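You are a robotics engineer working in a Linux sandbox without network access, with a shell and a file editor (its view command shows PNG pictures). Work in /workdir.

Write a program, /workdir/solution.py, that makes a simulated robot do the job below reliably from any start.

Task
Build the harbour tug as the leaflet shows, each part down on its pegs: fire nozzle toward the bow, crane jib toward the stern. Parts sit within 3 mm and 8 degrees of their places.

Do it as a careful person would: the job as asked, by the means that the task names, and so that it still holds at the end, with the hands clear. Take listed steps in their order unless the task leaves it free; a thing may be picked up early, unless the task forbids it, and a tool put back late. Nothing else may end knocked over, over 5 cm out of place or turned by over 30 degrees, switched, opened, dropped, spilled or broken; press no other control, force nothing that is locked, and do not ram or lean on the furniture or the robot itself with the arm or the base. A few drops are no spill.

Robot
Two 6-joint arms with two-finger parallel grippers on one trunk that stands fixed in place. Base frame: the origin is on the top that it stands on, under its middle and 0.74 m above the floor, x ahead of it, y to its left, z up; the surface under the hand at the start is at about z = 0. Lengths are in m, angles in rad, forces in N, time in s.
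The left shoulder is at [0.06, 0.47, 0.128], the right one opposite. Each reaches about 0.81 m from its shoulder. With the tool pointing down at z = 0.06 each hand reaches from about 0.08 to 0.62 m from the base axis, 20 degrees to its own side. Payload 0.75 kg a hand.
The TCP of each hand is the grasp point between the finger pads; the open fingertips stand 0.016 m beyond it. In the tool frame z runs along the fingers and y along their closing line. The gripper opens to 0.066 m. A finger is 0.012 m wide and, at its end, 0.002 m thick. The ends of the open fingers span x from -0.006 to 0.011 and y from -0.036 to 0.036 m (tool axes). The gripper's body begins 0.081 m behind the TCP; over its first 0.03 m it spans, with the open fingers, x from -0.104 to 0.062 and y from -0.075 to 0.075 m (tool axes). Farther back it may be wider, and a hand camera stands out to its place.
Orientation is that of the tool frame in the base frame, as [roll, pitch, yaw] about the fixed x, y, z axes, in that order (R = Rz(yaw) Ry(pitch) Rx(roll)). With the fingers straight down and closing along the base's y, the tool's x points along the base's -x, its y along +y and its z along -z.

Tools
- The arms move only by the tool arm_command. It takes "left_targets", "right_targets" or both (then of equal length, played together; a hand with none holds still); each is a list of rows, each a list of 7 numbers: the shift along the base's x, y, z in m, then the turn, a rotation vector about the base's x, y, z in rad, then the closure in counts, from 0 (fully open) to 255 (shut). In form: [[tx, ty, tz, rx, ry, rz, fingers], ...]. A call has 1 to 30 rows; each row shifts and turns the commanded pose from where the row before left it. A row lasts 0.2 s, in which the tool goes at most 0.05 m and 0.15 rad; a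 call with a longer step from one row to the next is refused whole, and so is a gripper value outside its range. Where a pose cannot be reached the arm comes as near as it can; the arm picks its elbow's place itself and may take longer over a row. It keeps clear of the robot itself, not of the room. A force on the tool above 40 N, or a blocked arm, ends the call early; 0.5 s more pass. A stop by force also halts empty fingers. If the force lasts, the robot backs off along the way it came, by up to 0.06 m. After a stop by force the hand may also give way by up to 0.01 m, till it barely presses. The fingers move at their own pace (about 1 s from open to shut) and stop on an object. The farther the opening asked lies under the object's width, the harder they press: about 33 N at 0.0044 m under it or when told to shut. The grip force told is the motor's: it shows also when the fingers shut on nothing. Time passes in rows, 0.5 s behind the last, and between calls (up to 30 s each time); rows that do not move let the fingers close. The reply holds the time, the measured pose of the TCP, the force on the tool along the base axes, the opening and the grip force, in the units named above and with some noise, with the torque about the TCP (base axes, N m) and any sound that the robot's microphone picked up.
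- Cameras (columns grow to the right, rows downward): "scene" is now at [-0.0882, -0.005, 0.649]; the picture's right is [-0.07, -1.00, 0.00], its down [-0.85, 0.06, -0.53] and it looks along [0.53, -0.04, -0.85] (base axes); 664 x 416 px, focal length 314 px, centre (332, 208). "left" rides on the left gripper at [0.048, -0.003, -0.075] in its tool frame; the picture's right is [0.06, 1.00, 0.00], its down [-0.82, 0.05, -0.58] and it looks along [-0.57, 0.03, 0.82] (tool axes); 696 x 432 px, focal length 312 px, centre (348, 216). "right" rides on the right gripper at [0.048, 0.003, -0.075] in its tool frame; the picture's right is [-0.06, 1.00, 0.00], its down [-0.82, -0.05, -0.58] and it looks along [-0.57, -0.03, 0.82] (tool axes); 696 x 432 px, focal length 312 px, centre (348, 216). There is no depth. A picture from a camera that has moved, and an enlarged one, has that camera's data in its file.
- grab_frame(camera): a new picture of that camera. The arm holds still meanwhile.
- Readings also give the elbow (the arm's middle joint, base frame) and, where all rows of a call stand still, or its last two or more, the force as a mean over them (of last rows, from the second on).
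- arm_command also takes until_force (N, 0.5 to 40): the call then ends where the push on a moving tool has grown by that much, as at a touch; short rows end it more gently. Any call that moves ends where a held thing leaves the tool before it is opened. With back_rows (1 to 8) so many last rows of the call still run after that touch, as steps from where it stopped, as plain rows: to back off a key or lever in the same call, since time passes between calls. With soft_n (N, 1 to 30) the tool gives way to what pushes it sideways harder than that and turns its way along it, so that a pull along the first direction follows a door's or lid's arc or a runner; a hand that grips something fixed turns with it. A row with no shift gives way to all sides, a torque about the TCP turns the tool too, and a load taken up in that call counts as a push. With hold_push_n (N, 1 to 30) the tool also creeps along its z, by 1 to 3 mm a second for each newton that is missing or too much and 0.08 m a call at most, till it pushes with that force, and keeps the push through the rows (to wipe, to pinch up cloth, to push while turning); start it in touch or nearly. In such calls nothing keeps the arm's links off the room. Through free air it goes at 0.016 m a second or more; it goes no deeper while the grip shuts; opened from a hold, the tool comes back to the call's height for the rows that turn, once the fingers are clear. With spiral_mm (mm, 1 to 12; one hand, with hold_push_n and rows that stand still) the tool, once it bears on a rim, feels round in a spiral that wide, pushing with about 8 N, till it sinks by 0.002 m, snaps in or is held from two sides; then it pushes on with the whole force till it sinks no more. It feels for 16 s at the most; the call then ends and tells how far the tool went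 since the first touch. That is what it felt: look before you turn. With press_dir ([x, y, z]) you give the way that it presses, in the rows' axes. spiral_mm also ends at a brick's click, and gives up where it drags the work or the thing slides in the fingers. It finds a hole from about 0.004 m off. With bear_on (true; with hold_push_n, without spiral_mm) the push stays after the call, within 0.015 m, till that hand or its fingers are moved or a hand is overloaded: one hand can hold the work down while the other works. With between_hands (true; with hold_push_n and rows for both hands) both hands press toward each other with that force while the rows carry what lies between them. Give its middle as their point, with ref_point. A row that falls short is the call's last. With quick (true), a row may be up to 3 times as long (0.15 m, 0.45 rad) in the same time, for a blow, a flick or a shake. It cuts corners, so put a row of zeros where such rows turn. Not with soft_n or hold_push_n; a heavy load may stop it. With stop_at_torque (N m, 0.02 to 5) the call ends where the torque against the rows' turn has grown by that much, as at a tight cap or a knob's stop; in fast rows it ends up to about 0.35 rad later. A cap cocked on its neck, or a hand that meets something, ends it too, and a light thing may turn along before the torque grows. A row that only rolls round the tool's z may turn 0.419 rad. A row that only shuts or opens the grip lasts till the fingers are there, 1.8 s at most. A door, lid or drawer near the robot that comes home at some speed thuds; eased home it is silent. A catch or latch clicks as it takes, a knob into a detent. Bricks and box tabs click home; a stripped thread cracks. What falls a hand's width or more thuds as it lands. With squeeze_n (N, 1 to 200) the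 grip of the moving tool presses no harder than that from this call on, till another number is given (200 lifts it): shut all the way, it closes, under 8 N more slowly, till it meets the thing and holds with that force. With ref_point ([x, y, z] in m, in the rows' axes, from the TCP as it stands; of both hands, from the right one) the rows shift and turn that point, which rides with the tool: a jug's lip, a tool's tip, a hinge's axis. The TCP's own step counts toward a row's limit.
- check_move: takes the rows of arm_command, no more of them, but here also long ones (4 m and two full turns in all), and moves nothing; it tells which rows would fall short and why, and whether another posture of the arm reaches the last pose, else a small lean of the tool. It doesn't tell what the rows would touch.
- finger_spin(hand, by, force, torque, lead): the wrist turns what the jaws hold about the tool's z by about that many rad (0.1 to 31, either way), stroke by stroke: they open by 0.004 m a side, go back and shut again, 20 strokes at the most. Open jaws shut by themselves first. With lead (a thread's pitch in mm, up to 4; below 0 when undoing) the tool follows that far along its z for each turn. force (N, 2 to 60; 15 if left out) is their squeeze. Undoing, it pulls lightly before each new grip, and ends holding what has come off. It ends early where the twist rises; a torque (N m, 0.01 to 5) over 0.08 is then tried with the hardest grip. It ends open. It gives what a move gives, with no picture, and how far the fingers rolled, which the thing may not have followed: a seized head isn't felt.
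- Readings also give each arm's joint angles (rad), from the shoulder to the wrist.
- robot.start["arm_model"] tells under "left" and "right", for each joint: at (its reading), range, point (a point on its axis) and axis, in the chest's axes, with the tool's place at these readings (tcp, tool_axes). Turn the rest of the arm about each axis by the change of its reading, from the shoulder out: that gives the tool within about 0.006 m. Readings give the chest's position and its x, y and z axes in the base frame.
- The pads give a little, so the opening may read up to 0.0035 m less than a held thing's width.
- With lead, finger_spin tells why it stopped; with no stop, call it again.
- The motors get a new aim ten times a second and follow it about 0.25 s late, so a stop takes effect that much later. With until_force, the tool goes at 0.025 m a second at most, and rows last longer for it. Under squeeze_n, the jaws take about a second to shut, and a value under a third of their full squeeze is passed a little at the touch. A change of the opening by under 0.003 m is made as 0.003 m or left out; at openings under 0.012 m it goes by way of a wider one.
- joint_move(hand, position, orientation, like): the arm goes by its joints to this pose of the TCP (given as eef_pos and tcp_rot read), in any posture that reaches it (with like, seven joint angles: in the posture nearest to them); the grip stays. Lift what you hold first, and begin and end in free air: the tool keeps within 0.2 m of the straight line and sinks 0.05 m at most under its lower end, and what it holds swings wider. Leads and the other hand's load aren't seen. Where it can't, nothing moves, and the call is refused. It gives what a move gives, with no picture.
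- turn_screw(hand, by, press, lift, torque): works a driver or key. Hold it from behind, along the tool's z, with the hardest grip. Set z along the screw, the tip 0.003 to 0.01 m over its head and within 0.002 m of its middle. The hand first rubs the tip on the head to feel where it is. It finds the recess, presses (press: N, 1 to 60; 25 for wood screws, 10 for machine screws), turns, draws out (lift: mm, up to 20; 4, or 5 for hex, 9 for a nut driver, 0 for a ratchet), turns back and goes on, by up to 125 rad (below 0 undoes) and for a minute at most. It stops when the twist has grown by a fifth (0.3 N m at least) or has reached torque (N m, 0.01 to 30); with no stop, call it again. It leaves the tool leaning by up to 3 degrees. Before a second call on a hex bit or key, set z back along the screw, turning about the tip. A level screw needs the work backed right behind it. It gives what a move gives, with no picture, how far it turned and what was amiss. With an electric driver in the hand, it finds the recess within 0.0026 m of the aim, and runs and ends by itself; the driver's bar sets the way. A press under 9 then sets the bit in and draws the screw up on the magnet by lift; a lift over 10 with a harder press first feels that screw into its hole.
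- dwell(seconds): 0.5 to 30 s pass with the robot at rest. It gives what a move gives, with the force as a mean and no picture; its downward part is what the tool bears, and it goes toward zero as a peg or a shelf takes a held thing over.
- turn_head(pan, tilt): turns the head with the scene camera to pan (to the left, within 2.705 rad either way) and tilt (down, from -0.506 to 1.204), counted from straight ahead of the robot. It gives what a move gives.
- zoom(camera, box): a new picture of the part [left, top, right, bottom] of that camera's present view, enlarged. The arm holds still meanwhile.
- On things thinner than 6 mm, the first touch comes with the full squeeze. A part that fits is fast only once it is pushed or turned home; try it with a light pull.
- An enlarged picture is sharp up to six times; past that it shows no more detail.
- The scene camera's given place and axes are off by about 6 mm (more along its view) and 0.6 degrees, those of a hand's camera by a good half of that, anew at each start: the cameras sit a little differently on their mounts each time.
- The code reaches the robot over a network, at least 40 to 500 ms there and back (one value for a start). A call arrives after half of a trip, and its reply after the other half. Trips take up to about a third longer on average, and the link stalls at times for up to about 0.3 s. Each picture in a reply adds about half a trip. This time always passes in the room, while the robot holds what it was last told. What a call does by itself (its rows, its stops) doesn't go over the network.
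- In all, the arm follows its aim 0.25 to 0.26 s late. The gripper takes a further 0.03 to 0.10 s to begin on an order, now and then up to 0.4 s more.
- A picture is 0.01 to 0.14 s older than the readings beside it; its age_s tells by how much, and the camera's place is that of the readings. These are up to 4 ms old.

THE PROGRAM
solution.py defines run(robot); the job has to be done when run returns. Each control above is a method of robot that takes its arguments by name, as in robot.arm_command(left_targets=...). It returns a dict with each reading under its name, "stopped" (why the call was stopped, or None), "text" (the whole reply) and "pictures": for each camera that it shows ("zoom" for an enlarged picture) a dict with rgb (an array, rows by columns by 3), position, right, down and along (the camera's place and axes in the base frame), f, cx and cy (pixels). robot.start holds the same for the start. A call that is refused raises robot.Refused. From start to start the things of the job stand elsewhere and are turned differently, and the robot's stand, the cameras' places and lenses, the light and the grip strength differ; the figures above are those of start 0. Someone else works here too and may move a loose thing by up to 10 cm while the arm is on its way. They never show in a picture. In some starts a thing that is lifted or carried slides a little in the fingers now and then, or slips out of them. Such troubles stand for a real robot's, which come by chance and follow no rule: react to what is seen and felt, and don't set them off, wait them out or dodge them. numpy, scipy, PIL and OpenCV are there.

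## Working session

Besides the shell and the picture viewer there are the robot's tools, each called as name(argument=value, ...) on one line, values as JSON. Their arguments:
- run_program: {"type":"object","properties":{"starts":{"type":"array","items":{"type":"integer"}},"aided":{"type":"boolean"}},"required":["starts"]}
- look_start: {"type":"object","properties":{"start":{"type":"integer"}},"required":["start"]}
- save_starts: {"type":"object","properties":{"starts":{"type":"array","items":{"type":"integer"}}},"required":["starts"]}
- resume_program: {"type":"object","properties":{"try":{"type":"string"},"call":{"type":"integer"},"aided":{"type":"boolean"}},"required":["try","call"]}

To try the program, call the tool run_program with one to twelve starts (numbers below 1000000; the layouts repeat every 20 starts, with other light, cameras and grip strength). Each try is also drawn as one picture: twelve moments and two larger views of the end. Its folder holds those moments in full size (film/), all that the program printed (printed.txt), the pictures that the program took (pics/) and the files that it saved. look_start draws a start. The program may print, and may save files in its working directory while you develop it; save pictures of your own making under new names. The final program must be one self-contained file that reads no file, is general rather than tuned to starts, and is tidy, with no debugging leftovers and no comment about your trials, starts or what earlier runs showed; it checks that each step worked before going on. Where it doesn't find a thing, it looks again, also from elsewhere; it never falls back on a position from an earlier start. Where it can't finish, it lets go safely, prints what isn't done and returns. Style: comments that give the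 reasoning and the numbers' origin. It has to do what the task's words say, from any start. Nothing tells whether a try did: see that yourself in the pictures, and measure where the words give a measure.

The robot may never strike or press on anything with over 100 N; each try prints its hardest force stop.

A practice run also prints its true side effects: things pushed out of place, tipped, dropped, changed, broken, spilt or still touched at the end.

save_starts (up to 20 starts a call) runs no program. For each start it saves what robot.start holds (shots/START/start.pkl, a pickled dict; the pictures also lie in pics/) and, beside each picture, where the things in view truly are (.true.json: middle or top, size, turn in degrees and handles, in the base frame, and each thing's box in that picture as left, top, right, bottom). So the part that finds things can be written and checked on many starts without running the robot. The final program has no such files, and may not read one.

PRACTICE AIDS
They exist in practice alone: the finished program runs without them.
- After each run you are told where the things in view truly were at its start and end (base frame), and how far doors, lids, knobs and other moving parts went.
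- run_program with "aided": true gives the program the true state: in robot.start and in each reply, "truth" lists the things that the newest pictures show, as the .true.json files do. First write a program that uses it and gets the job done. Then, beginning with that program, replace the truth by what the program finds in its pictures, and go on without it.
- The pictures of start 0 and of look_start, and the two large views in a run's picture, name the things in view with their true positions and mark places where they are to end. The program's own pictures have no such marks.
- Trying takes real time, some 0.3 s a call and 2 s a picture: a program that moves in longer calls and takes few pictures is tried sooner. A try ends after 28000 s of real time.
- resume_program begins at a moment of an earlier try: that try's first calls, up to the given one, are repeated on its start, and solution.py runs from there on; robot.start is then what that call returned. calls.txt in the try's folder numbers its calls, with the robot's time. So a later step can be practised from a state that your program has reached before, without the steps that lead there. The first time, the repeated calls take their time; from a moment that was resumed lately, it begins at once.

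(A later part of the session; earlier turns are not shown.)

```bash
cd /workdir; cat src/30_vision.py src/35_fit.py src/36_scan.py
```

```text
# --------------------------------------------------------------------------
# Vision: shapes are fitted to pictures by their edges.
# --------------------------------------------------------------------------

class Picture:
    """A picture with its lens; `read` is the camera's pose as the robot gives it."""

    def __init__(self, data):
        self.rgb = np.asarray(data["rgb"], np.uint8)
        self.f = float(data["f"])
        # The robot counts from the picture's corner, arrays from a pixel's middle.
        self.centre = np.array([data["cx"], data["cy"]], float) - 0.5
        self.size = np.array(self.rgb.shape[1::-1])
        axes = np.array([data["right"], data["down"], data["along"]], float).T
        self.read = pose(1000 * np.array(data["position"]), Rotation.from_matrix(axes).as_matrix())
        self._blurred = {}

    def project(self, points):
        """Pixels of points that are given in the camera's frame."""
        points = np.asarray(points)
        return self.f * points[..., :2] / np.maximum(points[..., 2:], 1) + self.centre

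    def ray(self, pixel):
        return np.append((np.asarray(pixel) - self.centre) / self.f, 1)

    def inside(self, pixels, border=2):
        return np.all((pixels >= border) & (pixels <= self.size - 1 - border), axis=-1)

    def box_round(self, points, border):
        """A box of this picture's shape round the points; zooms are sharp up to six times."""
        pixels = self.project(points).clip(0, self.size) + 0.5
        low, high = pixels.min(0), pixels.max(0)
        half = self.size / 2 * np.clip(border * np.max((high - low) / self.size), 1 / 6, 1)
        middle = np.clip((low + high) / 2, half, self.size - half)
        return np.concatenate([middle - half, middle + half]).tolist()

    def with_pixels(self, rgb, corner):
        """The same view with other pixels, whose top left is this pixel here."""
        other = copy.copy(self)
        other.rgb, other.size, other._blurred = rgb, np.array(rgb.shape[1::-1]), {}
        other.centre = self.centre - corner
        return other

    def crop(self, pixels, border):
        low = (pixels.min(0) - border).clip(0, self.size - 8).astype(int)
        high = (pixels.max(0) + border).clip(low + 8, self.size).astype(int)
        return self.with_pixels(self.rgb[low[1]:high[1], low[0]:high[0]], low)

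    def blurred(self, blur):
        blur = round(max(blur, 0.5) * 4) / 4
        if blur not in self._blurred:
            self._blurred[blur] = cv2.GaussianBlur(self.rgb.astype(np.float32), (0, 0), blur)
        return self._blurred[blur]

    def colours(self, pixels, blur):
        """The colours at a 2-D array of pixels, blurred by so many pixels."""
        return cv2.remap(self.blurred(blur), pixels.astype(np.float32), None,
                         cv2.INTER_LINEAR, borderMode=cv2.BORDER_REPLICATE)


def stitch(wide, tiles):
    """Joins enlarged tiles of a wide picture, each brought to that one's exposure."""
    corners = np.array([tiles[0].centre - tile.centre for tile in tiles]).round().astype(int)
    low = corners.min(0)
    rgb = np.zeros((*(corners.max(0) - low + tiles[0].size)[::-1], 3), np.uint8)
    for tile, (u, v) in zip(tiles, corners - low):
        same = wide.crop(wide.project([tile.ray((0, 0)) * 9, tile.ray(tile.size) * 9]), 0)
        gain = same.rgb.mean((0, 1)) / tile.rgb.mean((0, 1))
        rgb[v:v + tile.size[1], u:u + tile.size[0]] = (tile.rgb * gain + 0.5).clip(max=255)
    return tiles[0].with_pixels(rgb, low)


def hidden_by(things, points, margin):
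    """Which points (camera frame) the things, each a (shape, pose), cover."""
    hidden = np.zeros(len(points), bool)
    for shape, T in things:
        back = inverse(T)
        hidden |= shape.hides(back[:3, 3], carry(back, points), margin)
    return hidden


class Edges:
    """The visible edge points of a shape at the pose T in a camera's frame."""

    def __init__(self, shape, T, picture, step, covers=(), margin=0.7):
        eye = inverse(T)[:3, 3]
        points, edge, share, face, rim = shape.outline(eye, step)
        seen = carry(T, points)
        keep = np.flatnonzero((seen[:, 2] > 20) & picture.inside(picture.project(seen), 3))
        keep = keep[~shape.hides(eye, points[keep])]
        keep = keep[~hidden_by(covers, seen[keep], margin)]
        self.picture = picture
        self.points, self.edge, self.share = points[keep], edge[keep], share[keep]
        self.rim, self.paint = rim[keep], shape.paints[face[keep]]
        self.pixels = picture.project(seen[keep])
        self.scale = picture.f / seen[keep, 2]
        span = unit(shape.ends[self.edge, 1] - shape.ends[self.edge, 0])
        self.along = unit(picture.project(carry(T, self.points + 0.1 * span)) - self.pixels)
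        self.out = self.along[:, ::-1] * (1, -1)
        inner = shape.middles[face[keep]] - self.points
        inner -= span * np.sum(inner * span, 1, keepdims=True)
        inward = picture.project(carry(T, self.points + 0.1 * unit(inner))) - self.pixels
        self.out[np.sum(inward * self.out, 1) > 0] *= -1

    def offsets(self, T):
        """How far each point has moved outward at the pose T, in pixels."""
        return np.sum((self.picture.project(carry(T, self.points)) - self.pixels) * self.out, 1)

    def slopes(self, T):
        """The change of the offsets with a small twist in the shape's frame."""
        seen = carry(T, self.points)
        depth = seen[:, 2:]
        pull = np.hstack([self.out, -np.sum(self.out * seen[:, :2], 1, keepdims=True) / depth])
        pull = (self.picture.f / depth * pull) @ T[:3, :3]
        return np.hstack([pull, np.cross(self.points, pull)])

    def search(self, reach, blur):
        """Finds the picture's edges within a reach (pixels) across each point.

        Keeps the best few for each point: their offsets and their strengths.
        """
        pitch = max(0.5, blur / 1.5)
        half = int(reach / pitch) + 3
        ticks = np.arange(-half, half + 1) * pitch
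        across = self.pixels[:, None] + ticks[:, None] * self.out[:, None]
        side = self.along[:, None] * max(1.0, 1.2 * blur)
        before, middle, after = (self.picture.colours(across + k * side, blur) for k in (-1, 0, 1))
        colour = (before + middle + after) / 3
        rise = np.linalg.norm(colour[:, 2:] - colour[:, :-2], axis=2) / (2 * pitch)
        drift = np.linalg.norm(after - before, axis=2)[:, 2:-2] / (2 * max(1.0, 1.2 * blur))
        left, peak, right = rise[:, :-2], rise[:, 1:-1], rise[:, 2:]
        place = ticks[2:-2] + pitch * (left - right) / np.minimum(2 * (left - 2 * peak + right), -1e-6)
        # A step's height is its steepest rise times 2.5 widths of its blur,
        # of which the lens gives about 0.8 pixels. An edge that runs askew
        # to the shape's is something else's.
        height = (peak - drift).clip(min=0) * 2.5 * math.hypot(blur, 0.8)
        contrast = height / (colour[:, 2:-2].mean(2) + 40)
        strength = contrast ** 2 / (contrast ** 2 + 0.15 ** 2)
        strength *= (peak > left) & (peak >= right) & self.picture.inside(across[:, 2:-2], 1)
        best = np.argsort(-strength, axis=1)[:, :5]
        self.found = np.take_along_axis(place, best, 1).clip(-2 * reach, 2 * reach)
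        self.strength = np.take_along_axis(strength, best, 1)

    def match(self, T, sigma):
        """Shares each point out among the edges near it, or none of them.

        Gives each point's mean miss in pixels and the weight that it has.
        """
        miss = self.found - self.offsets(T)[:, None]
        likely = self.strength * np.exp(-0.5 * (miss / sigma) ** 2)
        total = likely.sum(1)
        return (likely * miss).sum(1) / (total + 1e-9), total / (total + 0.15)


def edge_maps(picture, shrink):
    """For each of 12 directions, how clearly an edge crosses it at each pixel."""
    image = cv2.resize(picture.blurred(0.7 / shrink), None, fx=shrink, fy=shrink, interpolation=cv2.INTER_AREA)
    gx, gy = (cv2.Sobel(image, cv2.CV_32F, *d) / 8 for d in ((1, 0), (0, 1)))
    level = (image.mean(2) + 40) ** 2
    xx, xy, yy = ((a * b).sum(2) / level for a, b in ((gx, gx), (gx, gy), (gy, gy)))
    rise = [np.sqrt((xx * c * c + 2 * xy * c * s + yy * s * s).clip(min=0))
            for c, s in ((math.cos(a), math.sin(a)) for a in np.arange(12) * math.pi / 12)]
    steps = [3 * (rise[k] - rise[k - 6]).clip(min=0) for k in range(12)]
    return [g * g / (g * g + 0.2 ** 2) for g in steps]


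def slide(shape, picture, poses, reach, grain, covers=()):
    """Slides the outline at each pose over the picture, up to a reach (mm).

    The grain (mm) is the step of that search. Gives (score, pose, its number), best first.
    """
    outlines = [Edges(shape, T, picture, max(1.0, shape.radius / 40), covers) for T in poses]
    shown = [number for number, edges in enumerate(outlines) if len(edges.points) >= 10]
    if not shown:
        return [(0.0, poses[0], 0)]
    scale = np.median(outlines[shown[0]].scale)
    shrink = min(1.0, 1 / scale / grain)
    half = int(reach * shrink * scale) + 1
    maps = [np.pad(m, half + 1) for m in edge_maps(picture, shrink)]
    found = []
    for number in shown:
        T, edges = poses[number], outlines[number]
        cells = np.round((edges.pixels + 0.5) * shrink + 0.5).astype(int)
        ways = np.round(np.arctan2(*edges.out.T[::-1]) * 12 / math.pi).astype(int) % 12
        score = sum(maps[k][v:v + 2 * half + 1, u:u + 2 * half + 1]
                    for (u, v), k in zip(cells, ways)) / (len(cells) + 20)
        shift = (np.array(np.unravel_index(score.argmax(), score.shape))[::-1] - half) / shrink
        was = picture.project(carry(T, edges.points.mean(0)))
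        swing = np.cross(unit(picture.ray(was)), unit(picture.ray(was + shift)))
        found.append((float(score.max()), pose(turn=rotation(swing)) @ T, number))
    return sorted(found, key=lambda item: -item[0])


class Fit:
    """A shape's pose in a camera's frame, refined on the edges in its pictures.

    `guess` and `doubt` (a covariance in the shape's frame) are what is known
    beforehand. The search begins at `start`, taken to be good to `rough` mm.
    `quality` is the share of the outline that has an edge under it.
    """

    FINEST = 0.12   # mm; the models are about that true
    RUN = 5.0       # mm of edge that count as one measurement

    def __init__(self, shape, pictures, guess, doubt, covers=(), start=None, rough=1.0):
        self.shape, self.pictures, self.covers = shape, pictures, covers
        self.T = guess if start is None else start
        step = min(1.0, max(0.5, shape.radius / 50))
        trust = np.linalg.inv(doubt)
        rounds = max(2, math.ceil(math.log(rough / self.FINEST) / math.log(1.8)) + 1)
        for sigma in np.geomspace(rough, self.FINEST, rounds):
            views = []
            for picture in pictures:
                edges = Edges(shape, self.T, picture, step * max(1, sigma), covers)
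                if len(edges.points) >= 8:
                    width = max(sigma * np.median(edges.scale), 0.5)
                    edges.search(3 * width + 1, np.clip(0.4 * width, 0.6, 3))
                    views.append((edges, width))
            for _ in range(4):
                normal = trust.copy()
                pull = -trust @ untwist(inverse(guess) @ self.T)
                weights = [np.zeros(0)]
                for edges, width in views:
                    miss, weight = edges.match(self.T, width)
                    weights.append(weight)
                    slopes = edges.slopes(self.T)
                    # While the search is rough, it must be free to follow the edges.
                    weight = weight * step / self.RUN / width ** 2 * sigma / self.FINEST
                    normal += slopes.T @ (slopes * weight[:, None])
                    pull += slopes.T @ (weight * miss)
                self.T = self.T @ twist(np.linalg.solve(normal, pull))
        weights = np.concatenate(weights)
        self.doubt = np.linalg.inv(normal)
        self.length = len(weights) * step / len(pictures)
        self.quality = weights.sum() / (len(weights) + 10)


def by_quality(fit):
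    return fit.quality


def locate(shape, picture, poses, doubt, reach, covers):
    """The best fit of a part that is within a reach (mm) of one of these poses."""
    tried = slide(shape, picture, poses, reach, 0.45, covers)[:1 + len(poses) // 20]
    return max((Fit(shape, [picture], poses[k], doubt, covers, start) for _, start, k in tried[:8]), key=by_quality)

def grid(xs, ys, z):
    return np.array([(x, y, z) for x in xs for y in ys], np.float32)


def scan(level, picture, camera, inner, outer, places, yaws):
    """Tries an outline at every place and yaw, as pairs of points astride it.

    A pair counts for it where the level is 0.1 or more higher at the inner
    point. Gives each place's best score, from -1 to 1, and the yaw of that.
    """
    view = inverse(camera).astype(np.float32)
    origins = carry(view, places)[:, None]
    scores = []
    for yaw in yaws:
        turn = (view[:3, :3] @ rotation((0, 0, yaw))).astype(np.float32)
        within, without = (cv2.remap(level, picture.project(origins + points @ turn.T).astype(np.float32), None,
                                     cv2.INTER_LINEAR, borderValue=math.nan) for points in (inner, outer))
        scores.append(np.nan_to_num(np.tanh((within - without) / 0.1)).mean(1))
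    return np.max(scores, 0), np.asarray(yaws)[np.argmax(scores, 0)]


def peaks(scores, places, distance):
    """The numbers of the best places that lie so far apart, best first."""
    scores = scores.copy()
    while scores.max() > 0.3:
        yield (k := scores.argmax())
        scores[np.linalg.norm(places - places[k], axis=1) < distance] = 0


def scan_for_hull(picture, camera):
    """Rough poses that the deck may have: it has less blue in its green than the mat, and less red."""
    red, green, blue = np.log(picture.blurred(1) + 10).transpose(2, 0, 1)
    inner, outer = (hull_ring(inset, 0)[::2] for inset in (14, -8))
    places = grid(range(100, 520, 10), range(-500, 400, 10), DECK_HEIGHT)
    for other in (blue, np.maximum(red, blue)):
        scores, yaws = scan((green - other) / 2, picture, camera, inner, outer, places, np.arange(0, 360, 4) * DEG)
        for k, half in itertools.product(itertools.islice(peaks(scores, places, 50), 4), (0, math.pi)):
            yield upright(*places[k], yaws[k] + half)


def scan_for_cards(picture, camera):
    """The standing leaflets, as (score, pose): their paper is the brightest thing about."""
    # Closing wipes out the lines that are printed near a card's border.
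    level = cv2.morphologyEx(np.log(picture.rgb.mean(2, np.float32) + 10), cv2.MORPH_CLOSE, np.ones((3, 3)))
    places = grid(range(380, 640, 4), range(-700, 800, 5), 0)
    scores, yaws = scan(level, picture, camera, card_border(4), card_border(-4), places, np.arange(-9, 10, 1.5) * DEG)
    return [(scores[k], upright(*places[k], yaws[k])) for k in peaks(scores, places, 0.95 * CARD_WIDTH)]


def scan_for_wall(picture, camera):
    """The y of the wall on the right, from the dark crease along its foot, and a score."""
    line = grid(range(200, 620, 10), [0], 0)
    places = grid([0], range(-1000, -560, 3), 0)
    level = np.log(picture.rgb.mean(2, np.float32) + 10)
    scores = scan(level, picture, camera, line + (0, 9, 0), line - (0, 3, 0), places, [0])[0]
    return places[scores.argmax(), 1], scores.max()
```

```bash
cd /workdir; cat src/37_survey.py src/40_arm.py
```

```text
# --------------------------------------------------------------------------
# Finding loose parts: spots that stand out, each tried with every shape.
# --------------------------------------------------------------------------

def tints(rgb):
    """Redness, yellowness and log brightness: shade changes only the last."""
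    top = rgb.max(-1) + 10.0
    return np.stack([(rgb[..., 0] - rgb[..., 1]) / top, (rgb[..., 1] - rgb[..., 2]) / top, np.log(top)], -1)


PAINT_TINTS = tints(np.array(list(PAINTS.values()), float)) - (0, 0, math.log(165))


def likeness(seen, paint):
    """0 to 1; casts and shadows shift the hue by about 0.12, the brightness by 0.4."""
    return np.exp(-0.5 * np.sum(((seen - paint) / (0.12, 0.15, 0.4)) ** 2, -1))


def paint_match(shape, T, camera, picture, light, covers):
    """How well the colours inside a shape's outline suit its paints."""
    eye = inverse(T)[:3, 3]
    points, face = shape.surface(eye, 120)
    seen = carry(T, points)
    pixels = picture.project(seen)
    keep = picture.inside(pixels) & ~shape.hides(eye, points) & ~hidden_by(covers, seen, 0.7)
    colours = tints(picture.colours(pixels[None], 0.5)[0]) - (0, 0, light)
    # Upright faces are darker by 0.4.
    paints = PAINT_TINTS[shape.paints[face]] - np.outer(1 - np.abs(shape.normals[face] @ (camera @ T)[2, :3]), (0, 0, 0.4))
    return likeness(colours, paints)[keep].sum() / (keep.sum() + 3)


def standing(shape, camera, T, like):
    """The pose `like`, shifted level until its middle lies in line with that of T (camera frame)."""
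    middle, ray = carry(like, shape.middle), camera[:3, :3] @ carry(T, shape.middle)
    return pose(camera[:3, 3] + ray * (middle[2] - camera[2, 3]) / ray[2] - middle) @ like


class Sighting:
    """The best fit of a part near some poses (true frame), up to a reach (mm) off them."""

    def __init__(self, name, picture, camera, poses, reach, covers, light):
        self.name, shape, view = name, SHAPES[name], inverse(camera)
        middle = carry(view @ poses[0], shape.middle)
        picture = picture.crop(picture.project(middle[None]), (shape.radius + reach + 4) * 1.3 * picture.f / middle[2])
        self.pose, self.quality, self.paint, self.length = poses[0], 0, 0, 0
        tried = slide(shape, picture, [view @ T for T in poses], reach, max(0.7, shape.radius / 55), covers)
        for score, T, k in tried[:2]:
            if score < 0.25:
                break
            T = view @ standing(shape, camera, T, poses[k])
            fit = Fit(shape, [picture], T, level_spread(poses[k], (3, 3, 1), (0.3, 0.3, 5)), covers)
            if fit.quality > self.quality:
                self.pose, self.quality, self.length = camera @ fit.T, fit.quality, fit.length
                self.paint = paint_match(shape, fit.T, camera, picture, light, covers)

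    @property
    def good(self):
        """The right shape has a quality of about 0.7, a wrong one under 0.5, or 0.6 if it may lie anyhow."""
        return self.quality > (0.55 if stands(self.pose) else 0.61) and self.paint > 0.33 and self.length > 5 * SHAPES[self.name].radius


class Survey:
    """Searches a picture for loose parts, leaving out what the known things cover."""

    def __init__(self, picture, camera, covers):
        self.picture, self.camera, self.covers = picture, camera, list(covers)
        half = cv2.resize(picture.rgb, None, fx=0.5, fy=0.5, interpolation=cv2.INTER_AREA)
        self.tints = tints(cv2.GaussianBlur(half.astype(np.float32), (0, 0), 0.8))
        ground = tints(cv2.medianBlur(half, 61).astype(np.float32))
        # At the mat's border, a pixel may be like the ground a little way off.
        # Shadows only darken, so a darker pixel must differ twice as much.
        odd = np.ones(half.shape[:2], bool)
        for shift in ((0, 0), (10, 0), (-10, 0), (0, 10), (0, -10)):
            step = (self.tints - np.roll(ground, shift, (0, 1))) / np.float32((0.1, 0.1, 0.15))
            step[..., 2] = np.maximum(step[..., 2], -step[..., 2] / 2)
            odd &= np.einsum("ijk,ijk->ij", step, step) > 1
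        # The tiles that weren't taken are black.
        self.open = (half.max(2) > 0).astype(np.uint8)
        for v, row in enumerate(self.open):
            depth, places = self.meet(np.c_[np.arange(len(row)), np.full(len(row), v)], 10)
            row &= (depth > 0) & (depth < 1300) & np.all((places > TABLE[0]) & (places < TABLE[1]), 1)
        for shape, T in self.covers:
            self.blot(self.open, shape, T)
        self.light = np.median(ground[..., 2][self.open > 0]) if self.open.any() else 0
        self.odd = cv2.morphologyEx(odd * self.open, cv2.MORPH_OPEN, np.ones((2, 2)))

    def meet(self, cells, height):
        """The depths at which these half-size pixels see a level, and the places there."""
        slopes = (2 * cells + 0.5 - self.picture.centre) / self.picture.f
        rays = slopes @ self.camera[:3, :2].T + self.camera[:3, 2]
        depth = (height - self.camera[2, 3]) / np.minimum(rays[..., 2], -1e-3)
        return depth, self.camera[:2, 3] + depth[..., None] * rays[..., :2]

    def blot(self, mask, shape, T):
        """Clears a shape's image, and two pixels round it, from a half-size mask."""
        for _, rings in shape.pieces:
            seen = carry(T, rings.reshape(-1, 3))
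            seen = seen[seen[:, 2] > 10]
            if len(seen) > 2:
                border = cv2.convexHull((self.picture.project(seen) / 2).round().astype(np.int32))
                cv2.fillConvexPoly(mask, border, 0)
                cv2.polylines(mask, [border], True, 0, 5)

    def spots(self, odd):
        """The cells of each spot in a mask."""
        count, labels = cv2.connectedComponents(cv2.morphologyEx(odd, cv2.MORPH_CLOSE, np.ones((7, 7))))
        cells = np.argwhere(odd)[:, ::-1]
        labels = labels[odd > 0]
        spots = []
        for spot in (cells[labels == k] for k in range(1, count)):
            # A large one may be several things that touch: it is cut into squares of 70 mm at most.
            share = (spot - spot.min(0)) / (np.ptp(spot, axis=0) + 1)
            square = (share * np.ceil(np.ptp(spot, axis=0) * self.pitch(spot) / 70)).astype(int) @ (1, 100)
            spots += [spot[square == k] for k in np.unique(square)]
        return spots

    def pitch(self, cells):
        """The size in mm of a half-size pixel at a spot."""
        return 2 * self.meet(cells[0], 10)[0] / self.picture.f if len(cells) else 0

    def try_spot(self, cells, names, keen):
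        """Sightings of the named parts at a spot that has their colours.

        A keen try also allows for their having fallen over, or for an upright
        one that hardly stands out.
        """
        colours = self.tints[cells[:, 1], cells[:, 0]] - (0, 0, self.light - 0.2)
        area = (likeness(colours[:, None], PAINT_TINTS) > 0.4).sum(0) * self.pitch(cells) ** 2
        centre, radius = cv2.minEnclosingCircle(cells.astype(np.float32))
        for name in names:
            shape = SHAPES[name]
            for stance in stances(name)[:None if keen else 1]:
                place = self.meet(np.array(centre), carry(stance, shape.middle)[2])[1]
                face = shape.surface(carry(inverse(stance), self.camera[:3, 3] - (*place, 0)), 60)[1]
                # Of a large pale part, only some of the rim may stand out.
                need = np.bincount(shape.paints[face], minlength=len(PAINTS)) / 60 * min(shape.radius, 28) ** 2
                if np.minimum(need, area).sum() < 0.3 * need.sum() and not (keen and stands(stance)):
                    continue
                sighting = self.sight(name, stance, place, abs(radius * self.pitch(cells) - shape.radius) + 6)
                if sighting.quality > 0.45:
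                    # A long part also fits fairly well beside its place.
                    again = self.sight(name, stance, carry(sighting.pose, shape.middle)[:2], 0.7 * shape.radius)
                    yield max(sighting, again, key=by_quality)

    def sight(self, name, stance, place, reach):
        whole = math.pi if stands(stance) and name not in ONE_WAY else 2 * math.pi
        poses = [upright(*place, 0, yaw) @ stance for yaw in np.arange(0, whole, 2.5 / SHAPES[name].radius)]
        return Sighting(name, self.picture, self.camera, poses, reach, self.covers, self.light)

    def parts(self, names, keen=False):
        """Sightings of the named parts. What one leaves of its spot is tried again."""
        found, waiting = [], self.spots(self.odd)
        while waiting:
            cells = waiting.pop()
            cells = cells[self.odd[cells[:, 1], cells[:, 0]] > 0]
            # The smallest part shows 200 square mm; a lamp of the mast shows 15.
            if len(cells) * self.pitch(cells) ** 2 < (15 if keen else 50):
                continue
            good = [sighting for sighting in self.try_spot(cells, names, keen) if sighting.good]
            if good:
                best = max(good, key=lambda sighting: (sighting.quality - 0.45) * sighting.paint * sighting.length)
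                found.append(best)
                self.covers.append((SHAPES[best.name], inverse(self.camera) @ best.pose))
                self.blot(self.odd, *self.covers[-1])
                rest = np.zeros_like(self.odd)
                rest[cells[:, 1], cells[:, 0]] = self.odd[cells[:, 1], cells[:, 0]]
                if rest.sum() < len(cells):
                    waiting += self.spots(rest)
        return found

    def unexplained(self, points):
        """Which points (true frame) have something odd about them that wasn't made out."""
        share = cv2.blur(self.odd.astype(np.float32), (17, 17))
        pixels = self.picture.project(carry(inverse(self.camera), points)) / 2
        return cv2.remap(share, pixels[None].astype(np.float32), None, cv2.INTER_LINEAR)[0] > 0.12

# --------------------------------------------------------------------------
# The arms.
# --------------------------------------------------------------------------

DOWN = np.diag([-1.0, 1.0, -1.0, 1.0])
UPPER_ARM, FOREARM, HAND = 305.8, 300.0, 199.7    # from robot.start["arm_model"]
LINK_RADIUS = 42
FULL_GAP = 65.9


class Mishap(Exception):
    """Something didn't go as planned; the step is tried again from what is seen."""


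class Impasse(Mishap):
    """A mishap that another try is unlikely to mend."""


class Eye:
    """A camera: `name` is the robot's word for it, `camera` its true pose."""

    def shoot(self):
        self.wide = Picture(self.robot.grab_frame(camera=self.name)["pictures"][self.name])
        return self.wide

    def zoom(self, points, border=1.15):
        """A picture that is enlarged to these points (true frame)."""
        return self.enlarge(self.wide.box_round(carry(inverse(self.camera), points), border))

    def enlarge(self, box):
        return Picture(self.robot.zoom(camera=self.name, box=box)["pictures"]["zoom"])

    def mosaic(self, points, times):
        """One picture, so many times enlarged, of those tiles that show some of the points."""
        pixels = self.shoot().project(carry(inverse(self.camera), points))
        pixels = pixels[self.wide.inside(pixels)]
        tile = self.wide.size // times
        first = np.minimum(pixels.min(0), self.wide.size - tile * (np.ptp(pixels, axis=0) // tile + 1)).clip(min=0) // 1
        corners = first + tile * np.unique((pixels - first) // tile, axis=0)
        return stitch(self.wide, [self.enlarge([*corner, *corner + tile]) for corner in corners.tolist()])

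    def covers(self):
        """What is always in this camera's view, as (shape, pose in its frame)."""
        return []


class Arm(Eye):
    """One arm, moved by poses in the true frame, with its hand camera."""

    # The opening in mm at these closures.
    CLOSURES = (255, 200, 160, 120, 80, 40, 0)
    GAPS = (0, 14, 25, 35.1, 44.9, 56.2, FULL_GAP)

    # Pictures to search are enlarged so many times, and reach so far.
    TIMES, RANGE = 2, 480

    # How far a joint stops short for its friction, as measured in free air,
    # and the least move that is asked of it (rad).
    FRICTION = np.array([1.7, 12.3, 7.2, 1.5, 3.3, 2.0]) * 1e-3
    LEAST = np.array([1, 1, 1, 0.7, 0.7, 4]) * 1e-3

    def __init__(self, robot, side):
        self.robot, self.name = robot, side
        self.sign = 1 if side == "left" else -1
        self.shoulder = np.array([60.0, 470.0 * self.sign, 128.0])
        # At rest, the hand is out of the head's view and the other hand's way.
        self.rest = upright(280, 420 * self.sign, 330) @ DOWN
        self.take(robot.start)
        self.wide = Picture(robot.start["pictures"][side])
        self.lens = inverse(self.forward(self.joints)) @ self.wide.read
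        self.mount, self.knows_mount = self.lens, False
        self.errors = np.zeros(12)
        self.aim = self.forward(self.joints)
        self.closure = 0
        self.free, self.adrift = False, True
        self.load, self.load_quality = None, 0
        self.travel, self.bias = np.zeros(6), np.zeros(6)
        # How far a joint's command leads it at rest, friction apart; it is learned further.
        self.sag = np.array([0.5, -16.8, -11.5, 0, 3, 0]) * 1e-3

    def take(self, reply):
        """Takes this arm's readings from a reply."""
        turn = Rotation.from_euler("xyz", reply[self.name + "_tcp_rot"]).as_matrix()
        self.joints = self.solve(pose(1000 * np.array(reply[self.name + "_eef_pos"]), turn))
        self.posture = list(reply[self.name + "_joint angles"])
        self.gap = 1000 * reply[self.name + "_opening"]
        self.stopped = reply["stopped"] or ("out of reach" if "out of reach" in reply["text"] else None)
        self.text = reply["text"]

    def forward(self, q):
        """The tool's pose at waist, shoulder, elbow, forearm, wrist and roll angles."""
        upper = rotation((0, 0, q[0])) @ rotation((0, q[1], 0))
        fore = upper @ rotation((0, q[2], 0))
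        hand = fore @ rotation((0, 0, q[3])) @ rotation((0, q[4], 0)) @ rotation((0, 0, q[5]))
        return pose(self.shoulder + UPPER_ARM * upper[:, 2] + FOREARM * fore[:, 2] + HAND * hand[:, 2], hand)

    def solve(self, T):
        """The joint angles for a pose, elbow up; a bend of 0 means out of reach."""
        wrist = T[:3, 3] - HAND * T[:3, 2] - self.shoulder
        waist = math.atan2(wrist[1], wrist[0])
        bend = math.acos(np.clip((wrist @ wrist - UPPER_ARM ** 2 - FOREARM ** 2) / (2 * UPPER_ARM * FOREARM), -1, 1))
        lean = (math.atan2(math.hypot(*wrist[:2]), wrist[2])
                - math.atan2(FOREARM * math.sin(bend), UPPER_ARM + FOREARM * math.cos(bend)))
        R = (rotation((0, 0, waist)) @ rotation((0, lean + bend, 0))).T @ T[:3, :3]
        return np.array([waist, lean, bend, math.atan2(R[1, 2], R[0, 2]),
                         math.acos(np.clip(R[2, 2], -1, 1)), math.atan2(R[2, 1], -R[2, 0])])

    def true_pose(self, joints, errors=None):
        """Where the tool truly is: each joint reads off by a constant, and so does the tool."""
        errors = self.errors if errors is None else errors
        return self.forward(joints + errors[:6]) @ twist(errors[6:])

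    def joints_for(self, T):
        return self.solve(T @ inverse(twist(self.errors[6:]))) - self.errors[:6]

    @property
    def tool(self):
        return self.true_pose(self.joints)

    @property
    def camera(self):
        return self.tool @ self.mount

    @staticmethod
    def in_range(q, spare=0.07):
        """Whether the joints keep so many rad from their ends, and the arm from being straight or folded."""
        return (0.2 + 3 * spare < q[2] < 2.96 - 3 * spare and abs(q[0]) < 2.8 - spare and abs(q[3]) < 1.4 - spare
                and 0.23 + spare < q[4] < 2.19 - spare and abs(q[5]) < 3.04 - spare)

    def reaches(self, T):
        return self.in_range(self.joints_for(T))

    def strain(self, T):
        """The cost of working at a pose: a nearly straight or folded arm is less exact."""
        bend = self.joints_for(T)[2]
        return 4 * (bend - np.clip(bend, 1.1, 2.3)) ** 2 if self.reaches(T) else math.inf

    def eased(self, T, pull):
        """The pose drawn up to `pull` mm toward the middle of the arm's reach, and on till it is in reach.

        There the wrist is 340 mm out, which keeps the elbow ahead of the
        shoulder, or less where that would be over 545 mm from the shoulder.
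        """
        wrist = T[:3, 3] - HAND * T[:3, 2] - self.shoulder
        middle = math.sqrt(np.clip(545 ** 2 - wrist[2] ** 2, 200 ** 2, 340 ** 2))
        for most in range(pull, pull + 300, 10):
            drawn = pose(unit(wrist * (1, 1, 0)) * np.clip(middle - math.hypot(*wrist[:2]), -most, most)) @ T
            if self.reaches(drawn):
                break
        return drawn

    def parked_at(self, T):
        return np.linalg.norm(T[:3, 3] - self.rest[:3, 3]) < 40

    def path(self, start, goal, pace):
        """Joint angles along a way that swings round the shoulder, a pace (mm) apart."""
        a, b = (self.forward(q)[:3, 3] - self.shoulder for q in (start, goal))
        swing = wrap(math.atan2(b[1], b[0]) - math.atan2(a[1], a[0]))
        count = max(1, math.ceil(max(np.linalg.norm(b - a) / pace, abs(swing) * 400 / pace,
                                     np.abs(goal - start)[3:].max() / 0.13)))
        steps = []
        for share in np.arange(1, count) / count:
            T = self.forward(start + share * (goal - start))
            radius = (1 - share) * math.hypot(*a[:2]) + share * math.hypot(*b[:2])
            angle = math.atan2(a[1], a[0]) + share * swing
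            T[:3, 3] = self.shoulder + (radius * math.cos(angle), radius * math.sin(angle), a[2] + share * (b[2] - a[2]))
            steps.append(self.solve(T))
        return steps + [goal]

    def leads(self, q):
        """How far each command leads its joint when that goes down, and up.

        The shoulder's friction grows with the reach, as its load does.
        """
        leads = self.sag + np.outer((-1, 1), self.FRICTION)
        leads[:, 1] -= np.array([7.3e-5, 1.4e-5]) * (UPPER_ARM * math.sin(q[1]) + FOREARM * math.sin(q[1] + q[2]) - 420)
        return leads

    def learn_lag(self):
        """Takes up how far the last move in free air left the joints behind their command.

        The sag drifts with the posture. Of what it leaves, three quarters carry over to the next move.
        """
        lag, joints = self.solve(self.aim) - self.joints, np.arange(6)
        way = (self.travel > 0).astype(int)
        miss = np.clip(lag - self.leads(self.joints)[way, joints], -0.02, 0.02)
        self.sag += 0.3 * miss * (np.abs(self.travel) > 0.02)
        low, high = off = lag - self.leads(self.joints)
        self.bias = np.where(self.travel != 0, 0.75 * off[way, joints], np.clip(self.bias, high, low))
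        self.travel = np.zeros(6)

    def steps(self, poses, pace):
        steps = [self.joints]
        for T in poses:
            steps += self.path(steps[-1], self.joints_for(T), pace)
        return steps[1:]

    def move(self, *poses, pace=35, gap=None, touch=False):
        """Moves through the poses; with `touch`, the last may lie beyond a surface."""
        if gap is not None:
            self.closure = self.closure_for(gap)
        self.follow(self.steps(poses, pace), touch)

    def follow(self, steps, touch):
        """Leads the joints through these angles, each by its friction in the way that it goes.

        What the last move was off by holds for some 100 mm of way.
        """
        if self.free:
            self.learn_lag()
        q, lag, aims = self.joints, self.solve(self.aim) - self.joints, []
        for step in steps:
            change = np.where(np.abs(step - q) * len(steps) ** 0.5 > self.LEAST, step - q, 0)
            self.bias *= math.exp(-np.linalg.norm(change[:3]) * 400 / 100)
            self.travel = np.where(self.travel * change >= 0, self.travel + change, change)
            low, high = self.leads(step) + self.bias
            lag = np.where(change == 0, np.clip(lag, low, high), np.where(change > 0, high, low))
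            aims.append(self.forward(step + lag))
            q = step
        self.free = False
        if touch:
            self.travel = np.zeros(6)
        self.send(aims)
        self.free = not touch

    def send(self, aims, rest=2):
        """Sends the rows that lead through these commanded poses, then rests."""
        rows = []
        for T in aims:
            step = self.row(self.aim, T)
            parts = math.ceil(max(np.linalg.norm(step[:3]) / 0.049, np.linalg.norm(step[3:]) / 0.149, 1))
            rows += [(step / parts).tolist() + [self.closure]] * parts
            self.aim = T
        rows += [[0.0] * 6 + [self.closure]] * rest
        for first in range(0, len(rows), 30):
            self.take(self.robot.arm_command(**{self.name + "_targets": rows[first:first + 30]}))
            if self.stopped:
                # The robot has set its command to where the arm stands.
                self.aim, self.adrift, self.travel = self.forward(self.joints), True, np.zeros(6)
                #D note('   STOP', self.text)
                raise Mishap(f"the {self.name} arm was stopped: {self.stopped}")

    def anchor(self):
        """Sets the commanded pose outright, a little above the hand, where it isn't known."""
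        aim = self.eased(raised(self.forward(self.joints), 10), 0)
        self.take(self.robot.joint_move(
            hand=self.name, position=(aim[:3, 3] / 1000).tolist(),
            orientation=Rotation.from_matrix(aim[:3, :3]).as_euler("xyz").tolist(),
            like=self.posture))
        self.aim, self.adrift, self.free = aim, False, False

    def closure_for(self, gap):
        return round(np.interp(gap, self.GAPS, self.CLOSURES))

    def grip(self, gap):
        self.closure = self.closure_for(gap)
        self.send([], rest=3)

    def covers(self, loaded=True):
        view = inverse(self.mount)
        load = [(SHAPES[self.load.name], view @ self.load.pose)] if self.load and loaded else []
        return [(Shape(finger_pieces(self.gap, FINGER)), view)] + load

    def find_fingers(self):
        """Finds where the camera truly sits from the open fingers in its picture."""
        shape, guess = fingertips(self.gap), inverse(self.lens)
        pictures = [self.shoot(), self.zoom(carry(self.tool, shape.corners[shape.corners[:, 2] > 0]), 1.7)]
        # The camera is off by about 3 mm and 0.3 degrees.
        shift = adjoint(self.lens)
        start = slide(shape, self.wide, [guess], 11, 0.4)[0][1]
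        fit = Fit(shape, pictures, guess, shift @ spread(3, 0.3) @ shift.T, start=start, rough=2.0)
        if fit.quality > 0.55:
            self.mount = inverse(fit.T)
        return fit.quality > 0.55

    def refusals(self, poses, gap, alone=False):
        """Asks the robot about a way through these poses, as it keeps clear of itself.

        Gives the rows that would fall short, counted back from the last one.
        With `alone`, the other arm will have left by then.
        """
        steps = self.steps(poses, 35)
        aims = [self.aim] + [self.forward(q) for q in steps[::-math.ceil(len(steps) / 30)][::-1]]
        rows = [self.row(a, b).tolist() + [self.closure_for(gap)] for a, b in zip(aims, aims[1:])]
        answer = self.robot.check_move(**{self.name + "_targets": rows})["text"]
        short = re.search(r"fall short: row ([\d, ]+)", answer)
        if not short or alone and "other arm" in answer:
            return []
        return [len(rows) - int(row) for row in short[1].split(",")]

    def admits(self, T, gap):
        """Whether the robot lets the hand work at a pose. It objects up to 225 mm from its own body."""
        near = min(np.linalg.norm(T[:2, 3] - self.shoulder[:2]), np.linalg.norm(T[:2, 3])) < 230
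        return not near or 0 not in self.refusals([self.eased(raised(T, 130), 60), T], gap, alone=True)

    @staticmethod
    def row(a, b):
        return np.append((b[:3, 3] - a[:3, 3]) / 1000, rotation_vector(b[:3, :3] @ a[:3, :3].T))

    def bones(self, T):
        """The upper arm's bend, the elbow and the wrist at a pose.

        The upper arm runs 300 mm straight, 0.197 rad behind its line to the elbow.
        """
        waist, lean, bend = self.joints_for(T)[:3]
        outward = np.array([math.cos(waist), math.sin(waist), 0])
        back, upper, fore = (math.sin(a) * outward + math.cos(a) * UP for a in (lean - 0.197, lean, lean + bend))
        return self.shoulder + np.array([300 * back, UPPER_ARM * upper, UPPER_ARM * upper + FOREARM * fore])

    def body(self):
        """The links and the hand as they stand, each as (shape, pose)."""
        joints = [self.shoulder, *self.bones(self.tool)]
        links = [lathe("black", [(LINK_RADIUS, 0), (LINK_RADIUS, np.linalg.norm(b - a))], a, b - a, 8)
                 for a, b in zip(joints, joints[1:])]
        return [(Shape(links), np.eye(4)), (hand(round(self.gap)), self.tool)]
```

```bash
cd /workdir; cat src/45_gauge.py src/50_room.py src/55_plan.py
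```

```text
class Head(Eye):
    """The scene camera."""

    name = "scene"
    TIMES, RANGE = 4, 1200

    def __init__(self, robot):
        self.robot = robot
        self.wide = Picture(robot.start["pictures"]["scene"])
        self.errors = np.zeros(6)

    @property
    def camera(self):
        return self.wide.read @ twist(self.errors)

    def turn(self, pan):
        self.robot.turn_head(pan=pan, tilt=0.95)
        self.shoot()


class Gauge:
    """A Kalman filter that uses the hull as a gauge for both arms and the head.

    Each sight of the hull tells where it stands and how far the joints and
    cameras read off.
    """

    def __init__(self, left, right, head):
        self.state = np.zeros(34)
        left.errors, right.errors, head.errors, self.place = np.split(self.state, [12, 24, 30])
        self.place[2] = DECK_HEIGHT
        arm = [1.2 * DEG] * 3 + [2.5 * DEG] * 3 + [1.0] * 3 + [0.3 * DEG] * 3
        self.doubt = np.diag(np.array(arm + arm + [5, 5, 8] + [0.6 * DEG] * 3 + [0, 0, 0.1, 0]) ** 2)

    @property
    def hull(self):
        return upright(*self.place)

    def loosen(self, mm, degrees):
        """Allows for the hull having been pushed about this much."""
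        for k, sigma in ((30, mm), (31, mm), (33, degrees * DEG)):
            self.doubt[k, k] += sigma ** 2

    def expect(self, eye, slack):
        """The hull's pose in a camera's frame, its covariance and its slopes to the state.

        The slack (mm) is what constant errors don't explain of the camera's place.
        """
        guess = inverse(eye.camera) @ self.hull
        slopes = np.zeros((6, len(self.state)))
        for k in range(len(self.state)):
            self.state[k] += 1e-4
            slopes[:, k] = untwist(inverse(guess) @ inverse(eye.camera) @ self.hull) / 1e-4
            self.state[k] -= 1e-4
        shift = adjoint(inverse(guess))
        return guess, slopes @ self.doubt @ slopes.T + shift @ spread(slack, slack / 3) @ shift.T, slopes

    def learn(self, expected, fit):
        guess, doubt, slopes = expected
        gain = self.doubt @ slopes.T @ np.linalg.inv(doubt)
        self.state += gain @ untwist(inverse(guess) @ fit.T)
        self.doubt -= gain @ (doubt - fit.doubt) @ gain.T



# --------------------------------------------------------------------------
# The room: what stands where, and the ways of a hand through it.
# --------------------------------------------------------------------------

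@dataclasses.dataclass(eq=False)
class Part:
    """A loose part. Its pose is in the true frame, or in the tool's while it is held."""

    name: str
    pose: np.ndarray

    def meets(self, other):
        """Whether two parts are in the same place, as far as a sighting from afar can tell."""
        mine, its = (carry(part.pose, SHAPES[part.name].middle) for part in (self, other))
        return np.linalg.norm((mine - its)[:2]) < 12


class Room:
    """What is known of the things on the table, in the true frame."""

    def __init__(self, gauge, arms):
        self.gauge, self.arms = gauge, arms
        # Until they are seen, the leaflets and the wall count as close by.
        self.cards = [upright(435, y, 0) for y in (-630, -210, 210, 630)]
        self.wall = -585
        self.loose = []
        self.built = {}    # for each step that is done, its part's pose on the hull

    def tug(self):
        """The deck's pegs and rail with all that is built in, as one shape."""
        pieces = HULL_PEGS + [(paint, carry(seat, rings)) for step, seat in self.built.items()
                              for paint, rings in SHAPES[step.name].pieces]
        return Shape(pieces + [RAIL], solids=len(pieces))

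    def seat(self, step):
        """Where on the hull a step's part belongs."""
        return self.built.get(STEP_OF.get(step.support), np.eye(4)) @ pose(step.place)

    def fixtures(self):
        """All but the loose parts, as (shape, pose, the mm by which it may be off)."""
        hull = self.gauge.hull
        return [(HULL_BODY, hull, 0), (HULL, hull, 0), (ROBOT_BODY, np.eye(4), 3),
                *[(CARD, T, 5) for T in self.cards],
                *[(SHAPES[step.name], hull @ seat, 0) for step, seat in self.built.items()]]

    def things(self, but=None):
        return self.fixtures() + [(SHAPES[part.name], part.pose, 1.5) for part in self.loose if part is not but]

    def space_round(self, points, radii, but=None):
        """The least distance from these balls to any thing, or 40 if it is more."""
        least = min(40, np.min(points[:, 1] - radii) - self.wall - 8)
        low, high = (points - radii[:, None]).min(0), (points + radii[:, None]).max(0)
        for shape, T, margin in self.things(but):
            middle = carry(T, shape.middle)
            if np.linalg.norm(middle - middle.clip(low, high)) < shape.radius + margin + max(least, 0):
                local = carry(inverse(T), points)
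                near = (np.abs(local - shape.middle) - (shape.high - shape.middle)).max(1) - radii < least + margin
                if near.any():
                    least = min(least, np.min(shape.distance(local[near]) - radii[near]) - margin)
        return least

    def clearance(self, arm, T, gap, load=None, but=None):
        """How far the arm and its load keep from everything, with the tool at a pose.

        A point of the hand needs more room the farther it lies from the
        fingertips, as the hand's lean is only known to a few degrees.
        """
        cloud = hand_cloud(round(gap))
        points, radii = carry(T, cloud), 0.05 * (TIP_REACH - cloud[:, 2])
        # A part may be seen up to 5 mm too low, and is gripped where it is seen.
        over_table = np.min(points[:, 2] - radii) + 5
        if load:
            points = np.vstack([points, carry(T @ load.pose, SHAPES[load.name].cloud)])
            radii = np.append(radii, np.zeros(len(points) - len(radii)))
        bend, elbow, wrist = arm.bones(T)
        links = np.vstack([bend, np.linspace(elbow, wrist, 10)])
        return min(over_table, self.space_round(points, radii, but),
                   self.space_round(links, np.full(len(links), LINK_RADIUS), but))

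    def route(self, arm, goal, gap):
        """Poses that lead up, across and down to the goal, no higher than need be."""
        space = functools.partial(self.clearance, arm, gap=gap, load=arm.load)
        ends = np.array([arm.tool, goal])
        at_ends = np.array([space(T) for T in ends])
        low, high = sorted(ends[:, 2, 3])
        heights = [low + lift for lift in (30, 70, 120, 180) if low + lift < high - 20]
        heights += [high + lift for lift in (0, 20, 40, 70, 110, 160, 220)]
        # A moving hand strays by up to 10 mm. Where it starts or ends closer to
        # something, it must gain room as it moves sideways. Ways are graded by that.
        berths, slacks, gains = np.array([(20, 2, 0.5), (10, 4, 0.5), (10, 4, 0.1)]).T
        best, best_grade = None, len(berths)
        for height, pull in sorted(itertools.product(heights, (0, 60, 140)), key=sum):
            way = [arm.eased(raised(T, max(0, height - T[2, 3])), pull) for T in ends] + [goal]
            steps = arm.steps(way, 14)
            meets = (np.arange(len(berths)) < best_grade) & all(arm.in_range(q, 0) for q in steps[3:])
            for q in steps[::5] + steps:
                if meets.any():
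                    T = arm.true_pose(q)
                    gone = np.linalg.norm((ends - T)[:, :2, 3], axis=1)
                    meets &= space(T) >= np.minimum(berths, np.min(at_ends + np.outer(gains, gone), 1) - slacks)
            if meets.any():
                best, best_grade = way, meets.argmax()
                #D note('   route', arm.name, 'grade', best_grade, 'height', height, 'pull', pull)
            if best_grade == 0:
                break
        return best

    def go(self, arm, goal, gap=None, then=()):
        """Takes the arm to the goal, unless there is no way there and to the poses after it."""
        for other in self.arms:
            if other is not arm and not arm.parked_at(goal):
                self.park(other)
        way = self.route(arm, goal, max(arm.gap, gap or 0))
        if way is None or arm.refusals(way + list(then), gap or arm.gap):
            #D note('   no way', arm.name, way is not None, tw(goal))
            return False
        # Each leg is a call of its own, as the arm would cut the corners.
        for T in way:
            if T is goal or apart(arm.tool, T, 8, 4):
                arm.move(T, gap=gap)
        return True

    def park(self, arm):
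        if not arm.parked_at(arm.tool) and not self.go(arm, arm.rest):
            raise Mishap(f"the {arm.name} arm has no way back to its rest")

    def park_both(self):
        for arm in self.arms:
            self.park(arm)


# --------------------------------------------------------------------------
# Planning: which hand takes a part, and how. A cost of 1 is that of a hand
# which leans by 30 degrees.
# --------------------------------------------------------------------------

LOOK = pose((0, 0, -58))    # from a grip back to where the hand looks; it clears the mast
HOVER = 32                  # from this high the camera sees the peg past a small part
TO_TAKE, TO_LEAVE = 10, 7   # the fingers open by so much more than a part's width

# `tool` is the tool's pose in the part's frame, `shut` the same once the fingers have squared the part.
Hold = collections.namedtuple("Hold", "tool width cost shut", defaults=[None])
Pick = collections.namedtuple("Pick", "cost arm part turn hold direct")


def by_cost(option):
    return option[0]


def grip_pose(height, yaw, lean, aside=0, skew=0, cant=0):
    """The tool's pose with its fingertips so high on a part, and so far aside of its middle.

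    The hand turns (in degrees) about the pads' middle, 4 mm behind the 10 mm wide tips.
    """
    height += 4 * abs(math.cos(lean * DEG)) + 5 * abs(math.sin(lean * DEG))
    pads = upright(0, 0, height, yaw * DEG) @ upright(aside, 0, 0, skew * DEG)
    return pads @ pose(turn=rotation((cant * DEG, 0, 0)) @ rotation((0, lean * DEG, 0))) @ DOWN @ inverse(PADS)


def lean_of(tool):
    return math.atan2(tool[2, 0], -tool[2, 2])


def overlean(lean):
    """How far a lean goes beyond those at which the hand's camera or its box meet the table."""
    return lean - np.clip(lean, -48 * DEG, 38 * DEG)


def sides(name):
    """The yaws of a hand that closes along a part's axes, each with the part's width that way."""
    return [(90 * quarter, GRIPS[name][2 - quarter % 2]) for quarter in range(4 if name in ONE_WAY else 2)]


@functools.lru_cache(maxsize=None)
def holds(name):
    """The ways to hold a part squarely by two faces."""
    return [Hold(grip_pose(GRIPS[name][0], yaw, lean), width, (lean / 30) ** 2 + width / 100)
            for yaw, width in sides(name) if width for lean in (0, 15, -15, 30, -30, 42, -42)]


@functools.lru_cache(maxsize=None)
def pinches(name):
    """Last resorts: holds askew for a part in a tight place, and from the side or below for a fallen one.

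    The fingers turn the part as they shut, or else hold it by two corners.
    """
    shape, low, found = SHAPES[name], GRIPS[name][0], []
    leans, skews = (0, 10, -10, 20, -20, 30, -30, 38, -38, 48), range(-45, 46, 15)
    askew = itertools.product((low, low + 3), leans, [0], skews, range(-16, 17, 8))
    by_an_end = itertools.product((low, low + 4), leans, BOTH, skews, [0])
    fallen = itertools.product({0, 2, low + 3}, [*range(48, 181, 6), *range(-48, -180, -6)], [0], [0], [0])
    for (height, lean, end, skew, cant), (yaw, square) in itertools.product([*askew, *by_an_end, *fallen], sides(name)):
        height += ((square or 0) + TO_TAKE) / 2 * abs(math.sin(cant * DEG))
        aside = end * min(20, shape.pieces[0][1][0, :, yaw // 90 % 2].max() - 3)
        tool = grip_pose(height, yaw, lean, aside, skew, cant)
        x, y, z = carry(inverse(tool), shape.cloud).T
        # A finger widens by 0.28 mm a side for each mm from its tip.
        between = (z < TIP_REACH + 2) & (np.abs(x - TIP_X) < 8 + 0.28 * (TIP_REACH - z))
        width = 2 * np.abs(y[between]).max(initial=0)
        if width + TO_LEAVE < FULL_GAP and height + 3 < shape.high[2]:
            cost = (2 + abs(lean) / 20 + abs(overlean(lean_of(tool))) / (6 * DEG) + abs(skew) / 15 + abs(cant) / 5
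                    + abs(end) + abs(height - low) / 10 + abs(width - (square or 0)) / 5)
            found.append(Hold(tool, width, cost, grip_pose(height, yaw, lean, aside)))
    return sorted(found, key=lambda hold: hold.cost)


class Planner:
    def __init__(self, room):
        self.room = room
        self.mishaps = collections.Counter()

    def cost(self, arm, poses, gap, but=None):
        """What it costs to work at the first pose, coming by way of the others."""
        if not all(arm.reaches(T) for T in poses):
            return math.inf
        space = min(self.room.clearance(arm, T, gap, but=but) for T in poses)
        if space <= 0 or not arm.admits(poses[0], gap):
            return math.inf
        return arm.strain(poses[0]) + max(0, 2.5 - space)

    def on_table(self, arm, T, hold, but=None):
        return self.cost(arm, [T, T @ pose((0, 0, -25)), T @ LOOK], hold.width + TO_TAKE, but)

    def seatings(self, arm, step, tool, width, but=None):
        """The turns with which a held part can be set on its pegs, as (cost, turn), best first.

        The fingertips may come down to the deck: they are tried 2 mm higher.
        """
        seat = self.room.gauge.hull @ self.room.seat(step)
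        found = [(self.cost(arm, [raised(seat @ turn @ tool, h) for h in (2, 15, HOVER)], width + TO_LEAVE - 2, but), turn)
                 for turn in turns(step.name)]
        return sorted((item for item in found if item[0] < math.inf), key=by_cost)

    def finishes(self, step, but=None):
        """The hands and holds with which a step can be done, as (cost, arm, hold), best first."""
        found = [(cost + hold.cost, arm, hold) for arm in self.room.arms for hold in holds(step.name)
                 for cost, _ in self.seatings(arm, step, hold.tool, hold.width, but)[:1]]
        if not found:
            raise Impasse(f"no hand can reach the place of the {step.name}")
        return sorted(found, key=by_cost)

    def choices(self, parts, finishes):
        """The picks for a step, best first. One that isn't direct needs a stopover, which costs about 4."""
        name, relay = parts[0].name, 4 + finishes[0][0]
        ways = [(*finish, True) for finish in finishes]
        ways += [(relay + hold.cost, arm, hold, False) for hold in holds(name) + pinches(name) for arm in self.room.arms]
        picks = []
        for least, arm, hold, direct in sorted(ways, key=by_cost):
            while picks and picks[0].cost <= least:
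                yield picks.pop(0)
            for part, turn in itertools.product(parts, turns(name)):
                cost = least + self.on_table(arm, part.pose @ turn @ hold.tool, hold, part)
                if cost < math.inf:
                    cost += self.mishaps[name, arm.name, hold.width, hold.cost]
                    picks = sorted([*picks, Pick(cost, arm, part, turn, hold, direct)], key=by_cost)
        yield from picks

    def blame(self, pick):
        """Makes a hold that went wrong dearer, so that the next try is another."""
        self.mishaps[pick.part.name, pick.arm.name, pick.hold.width, pick.hold.cost] += 1

    def stopovers(self, arm, finishes):
        """Tool poses that set the held part on the table for one of the finishes, best first.

        It is stood as upright as the hand can lean. If it may then fall back
        on its side, the place is chosen for a better grip on it there.
        """
        name, tool = arm.load.name, inverse(arm.load.pose)
        shape, tilt = SHAPES[name], overlean(lean_of(tool))
        stance, lying = (pose(turn=rotation(-angle * tool[:3, 1])) for angle in (tilt, math.copysign(math.pi / 2, tilt)))
        stance, lying = (raised(T, -carry(T, shape.corners)[:, 2].min()) for T in (stance, lying))
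        if not stands(stance):
            laid = [hold._replace(tool=lying @ turn @ hold.tool) for hold in pinches(name) for turn in turns(name)]
            finishes = [(hold.cost, other, hold) for hold in laid for other in self.room.arms
                        if abs(hold.tool[2, 1]) < 0.1 and abs(overlean(lean_of(hold.tool))) < DEG] or finishes
        hold, options = Hold(stance @ tool, arm.gap + 1, 0), []
        for spot in grid(range(90, 500, 30), range(-300, 301, 30), 0):
            if self.room.space_round(spot[None] + (0, 0, 8), np.zeros(1)) > 28:
                for place in (upright(*spot, yaw) for yaw in np.arange(12) * math.pi / 6):
                    strain = arm.strain(place @ hold.tool)
                    if strain < math.inf:
                        cost, other, after = min(((more + other.strain(place @ after.tool), other, after)
                                                  for more, other, after in finishes[:8]), key=by_cost)
                        options.append((strain + cost, place, other, after))
        # Tight places are kept for last, and so are those that need another stopover.
        kept = []
        for _, place, other, after in sorted(options, key=by_cost):
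            if len(kept) < 60 and self.room.space_round(carry(place, shape.cloud), np.zeros(len(shape.cloud))) > 20:
                T, later = place @ hold.tool, place @ after.tool
                cost = self.on_table(arm, T, hold)
                if cost < math.inf:
                    cost += min(10, self.on_table(other, later, after))
                    if cost < arm.strain(T) + min(9, other.strain(later)) + 0.1:
                        yield T
                    else:
                        kept.append((cost, T))
        yield from (T for _, T in sorted(kept, key=by_cost))
```

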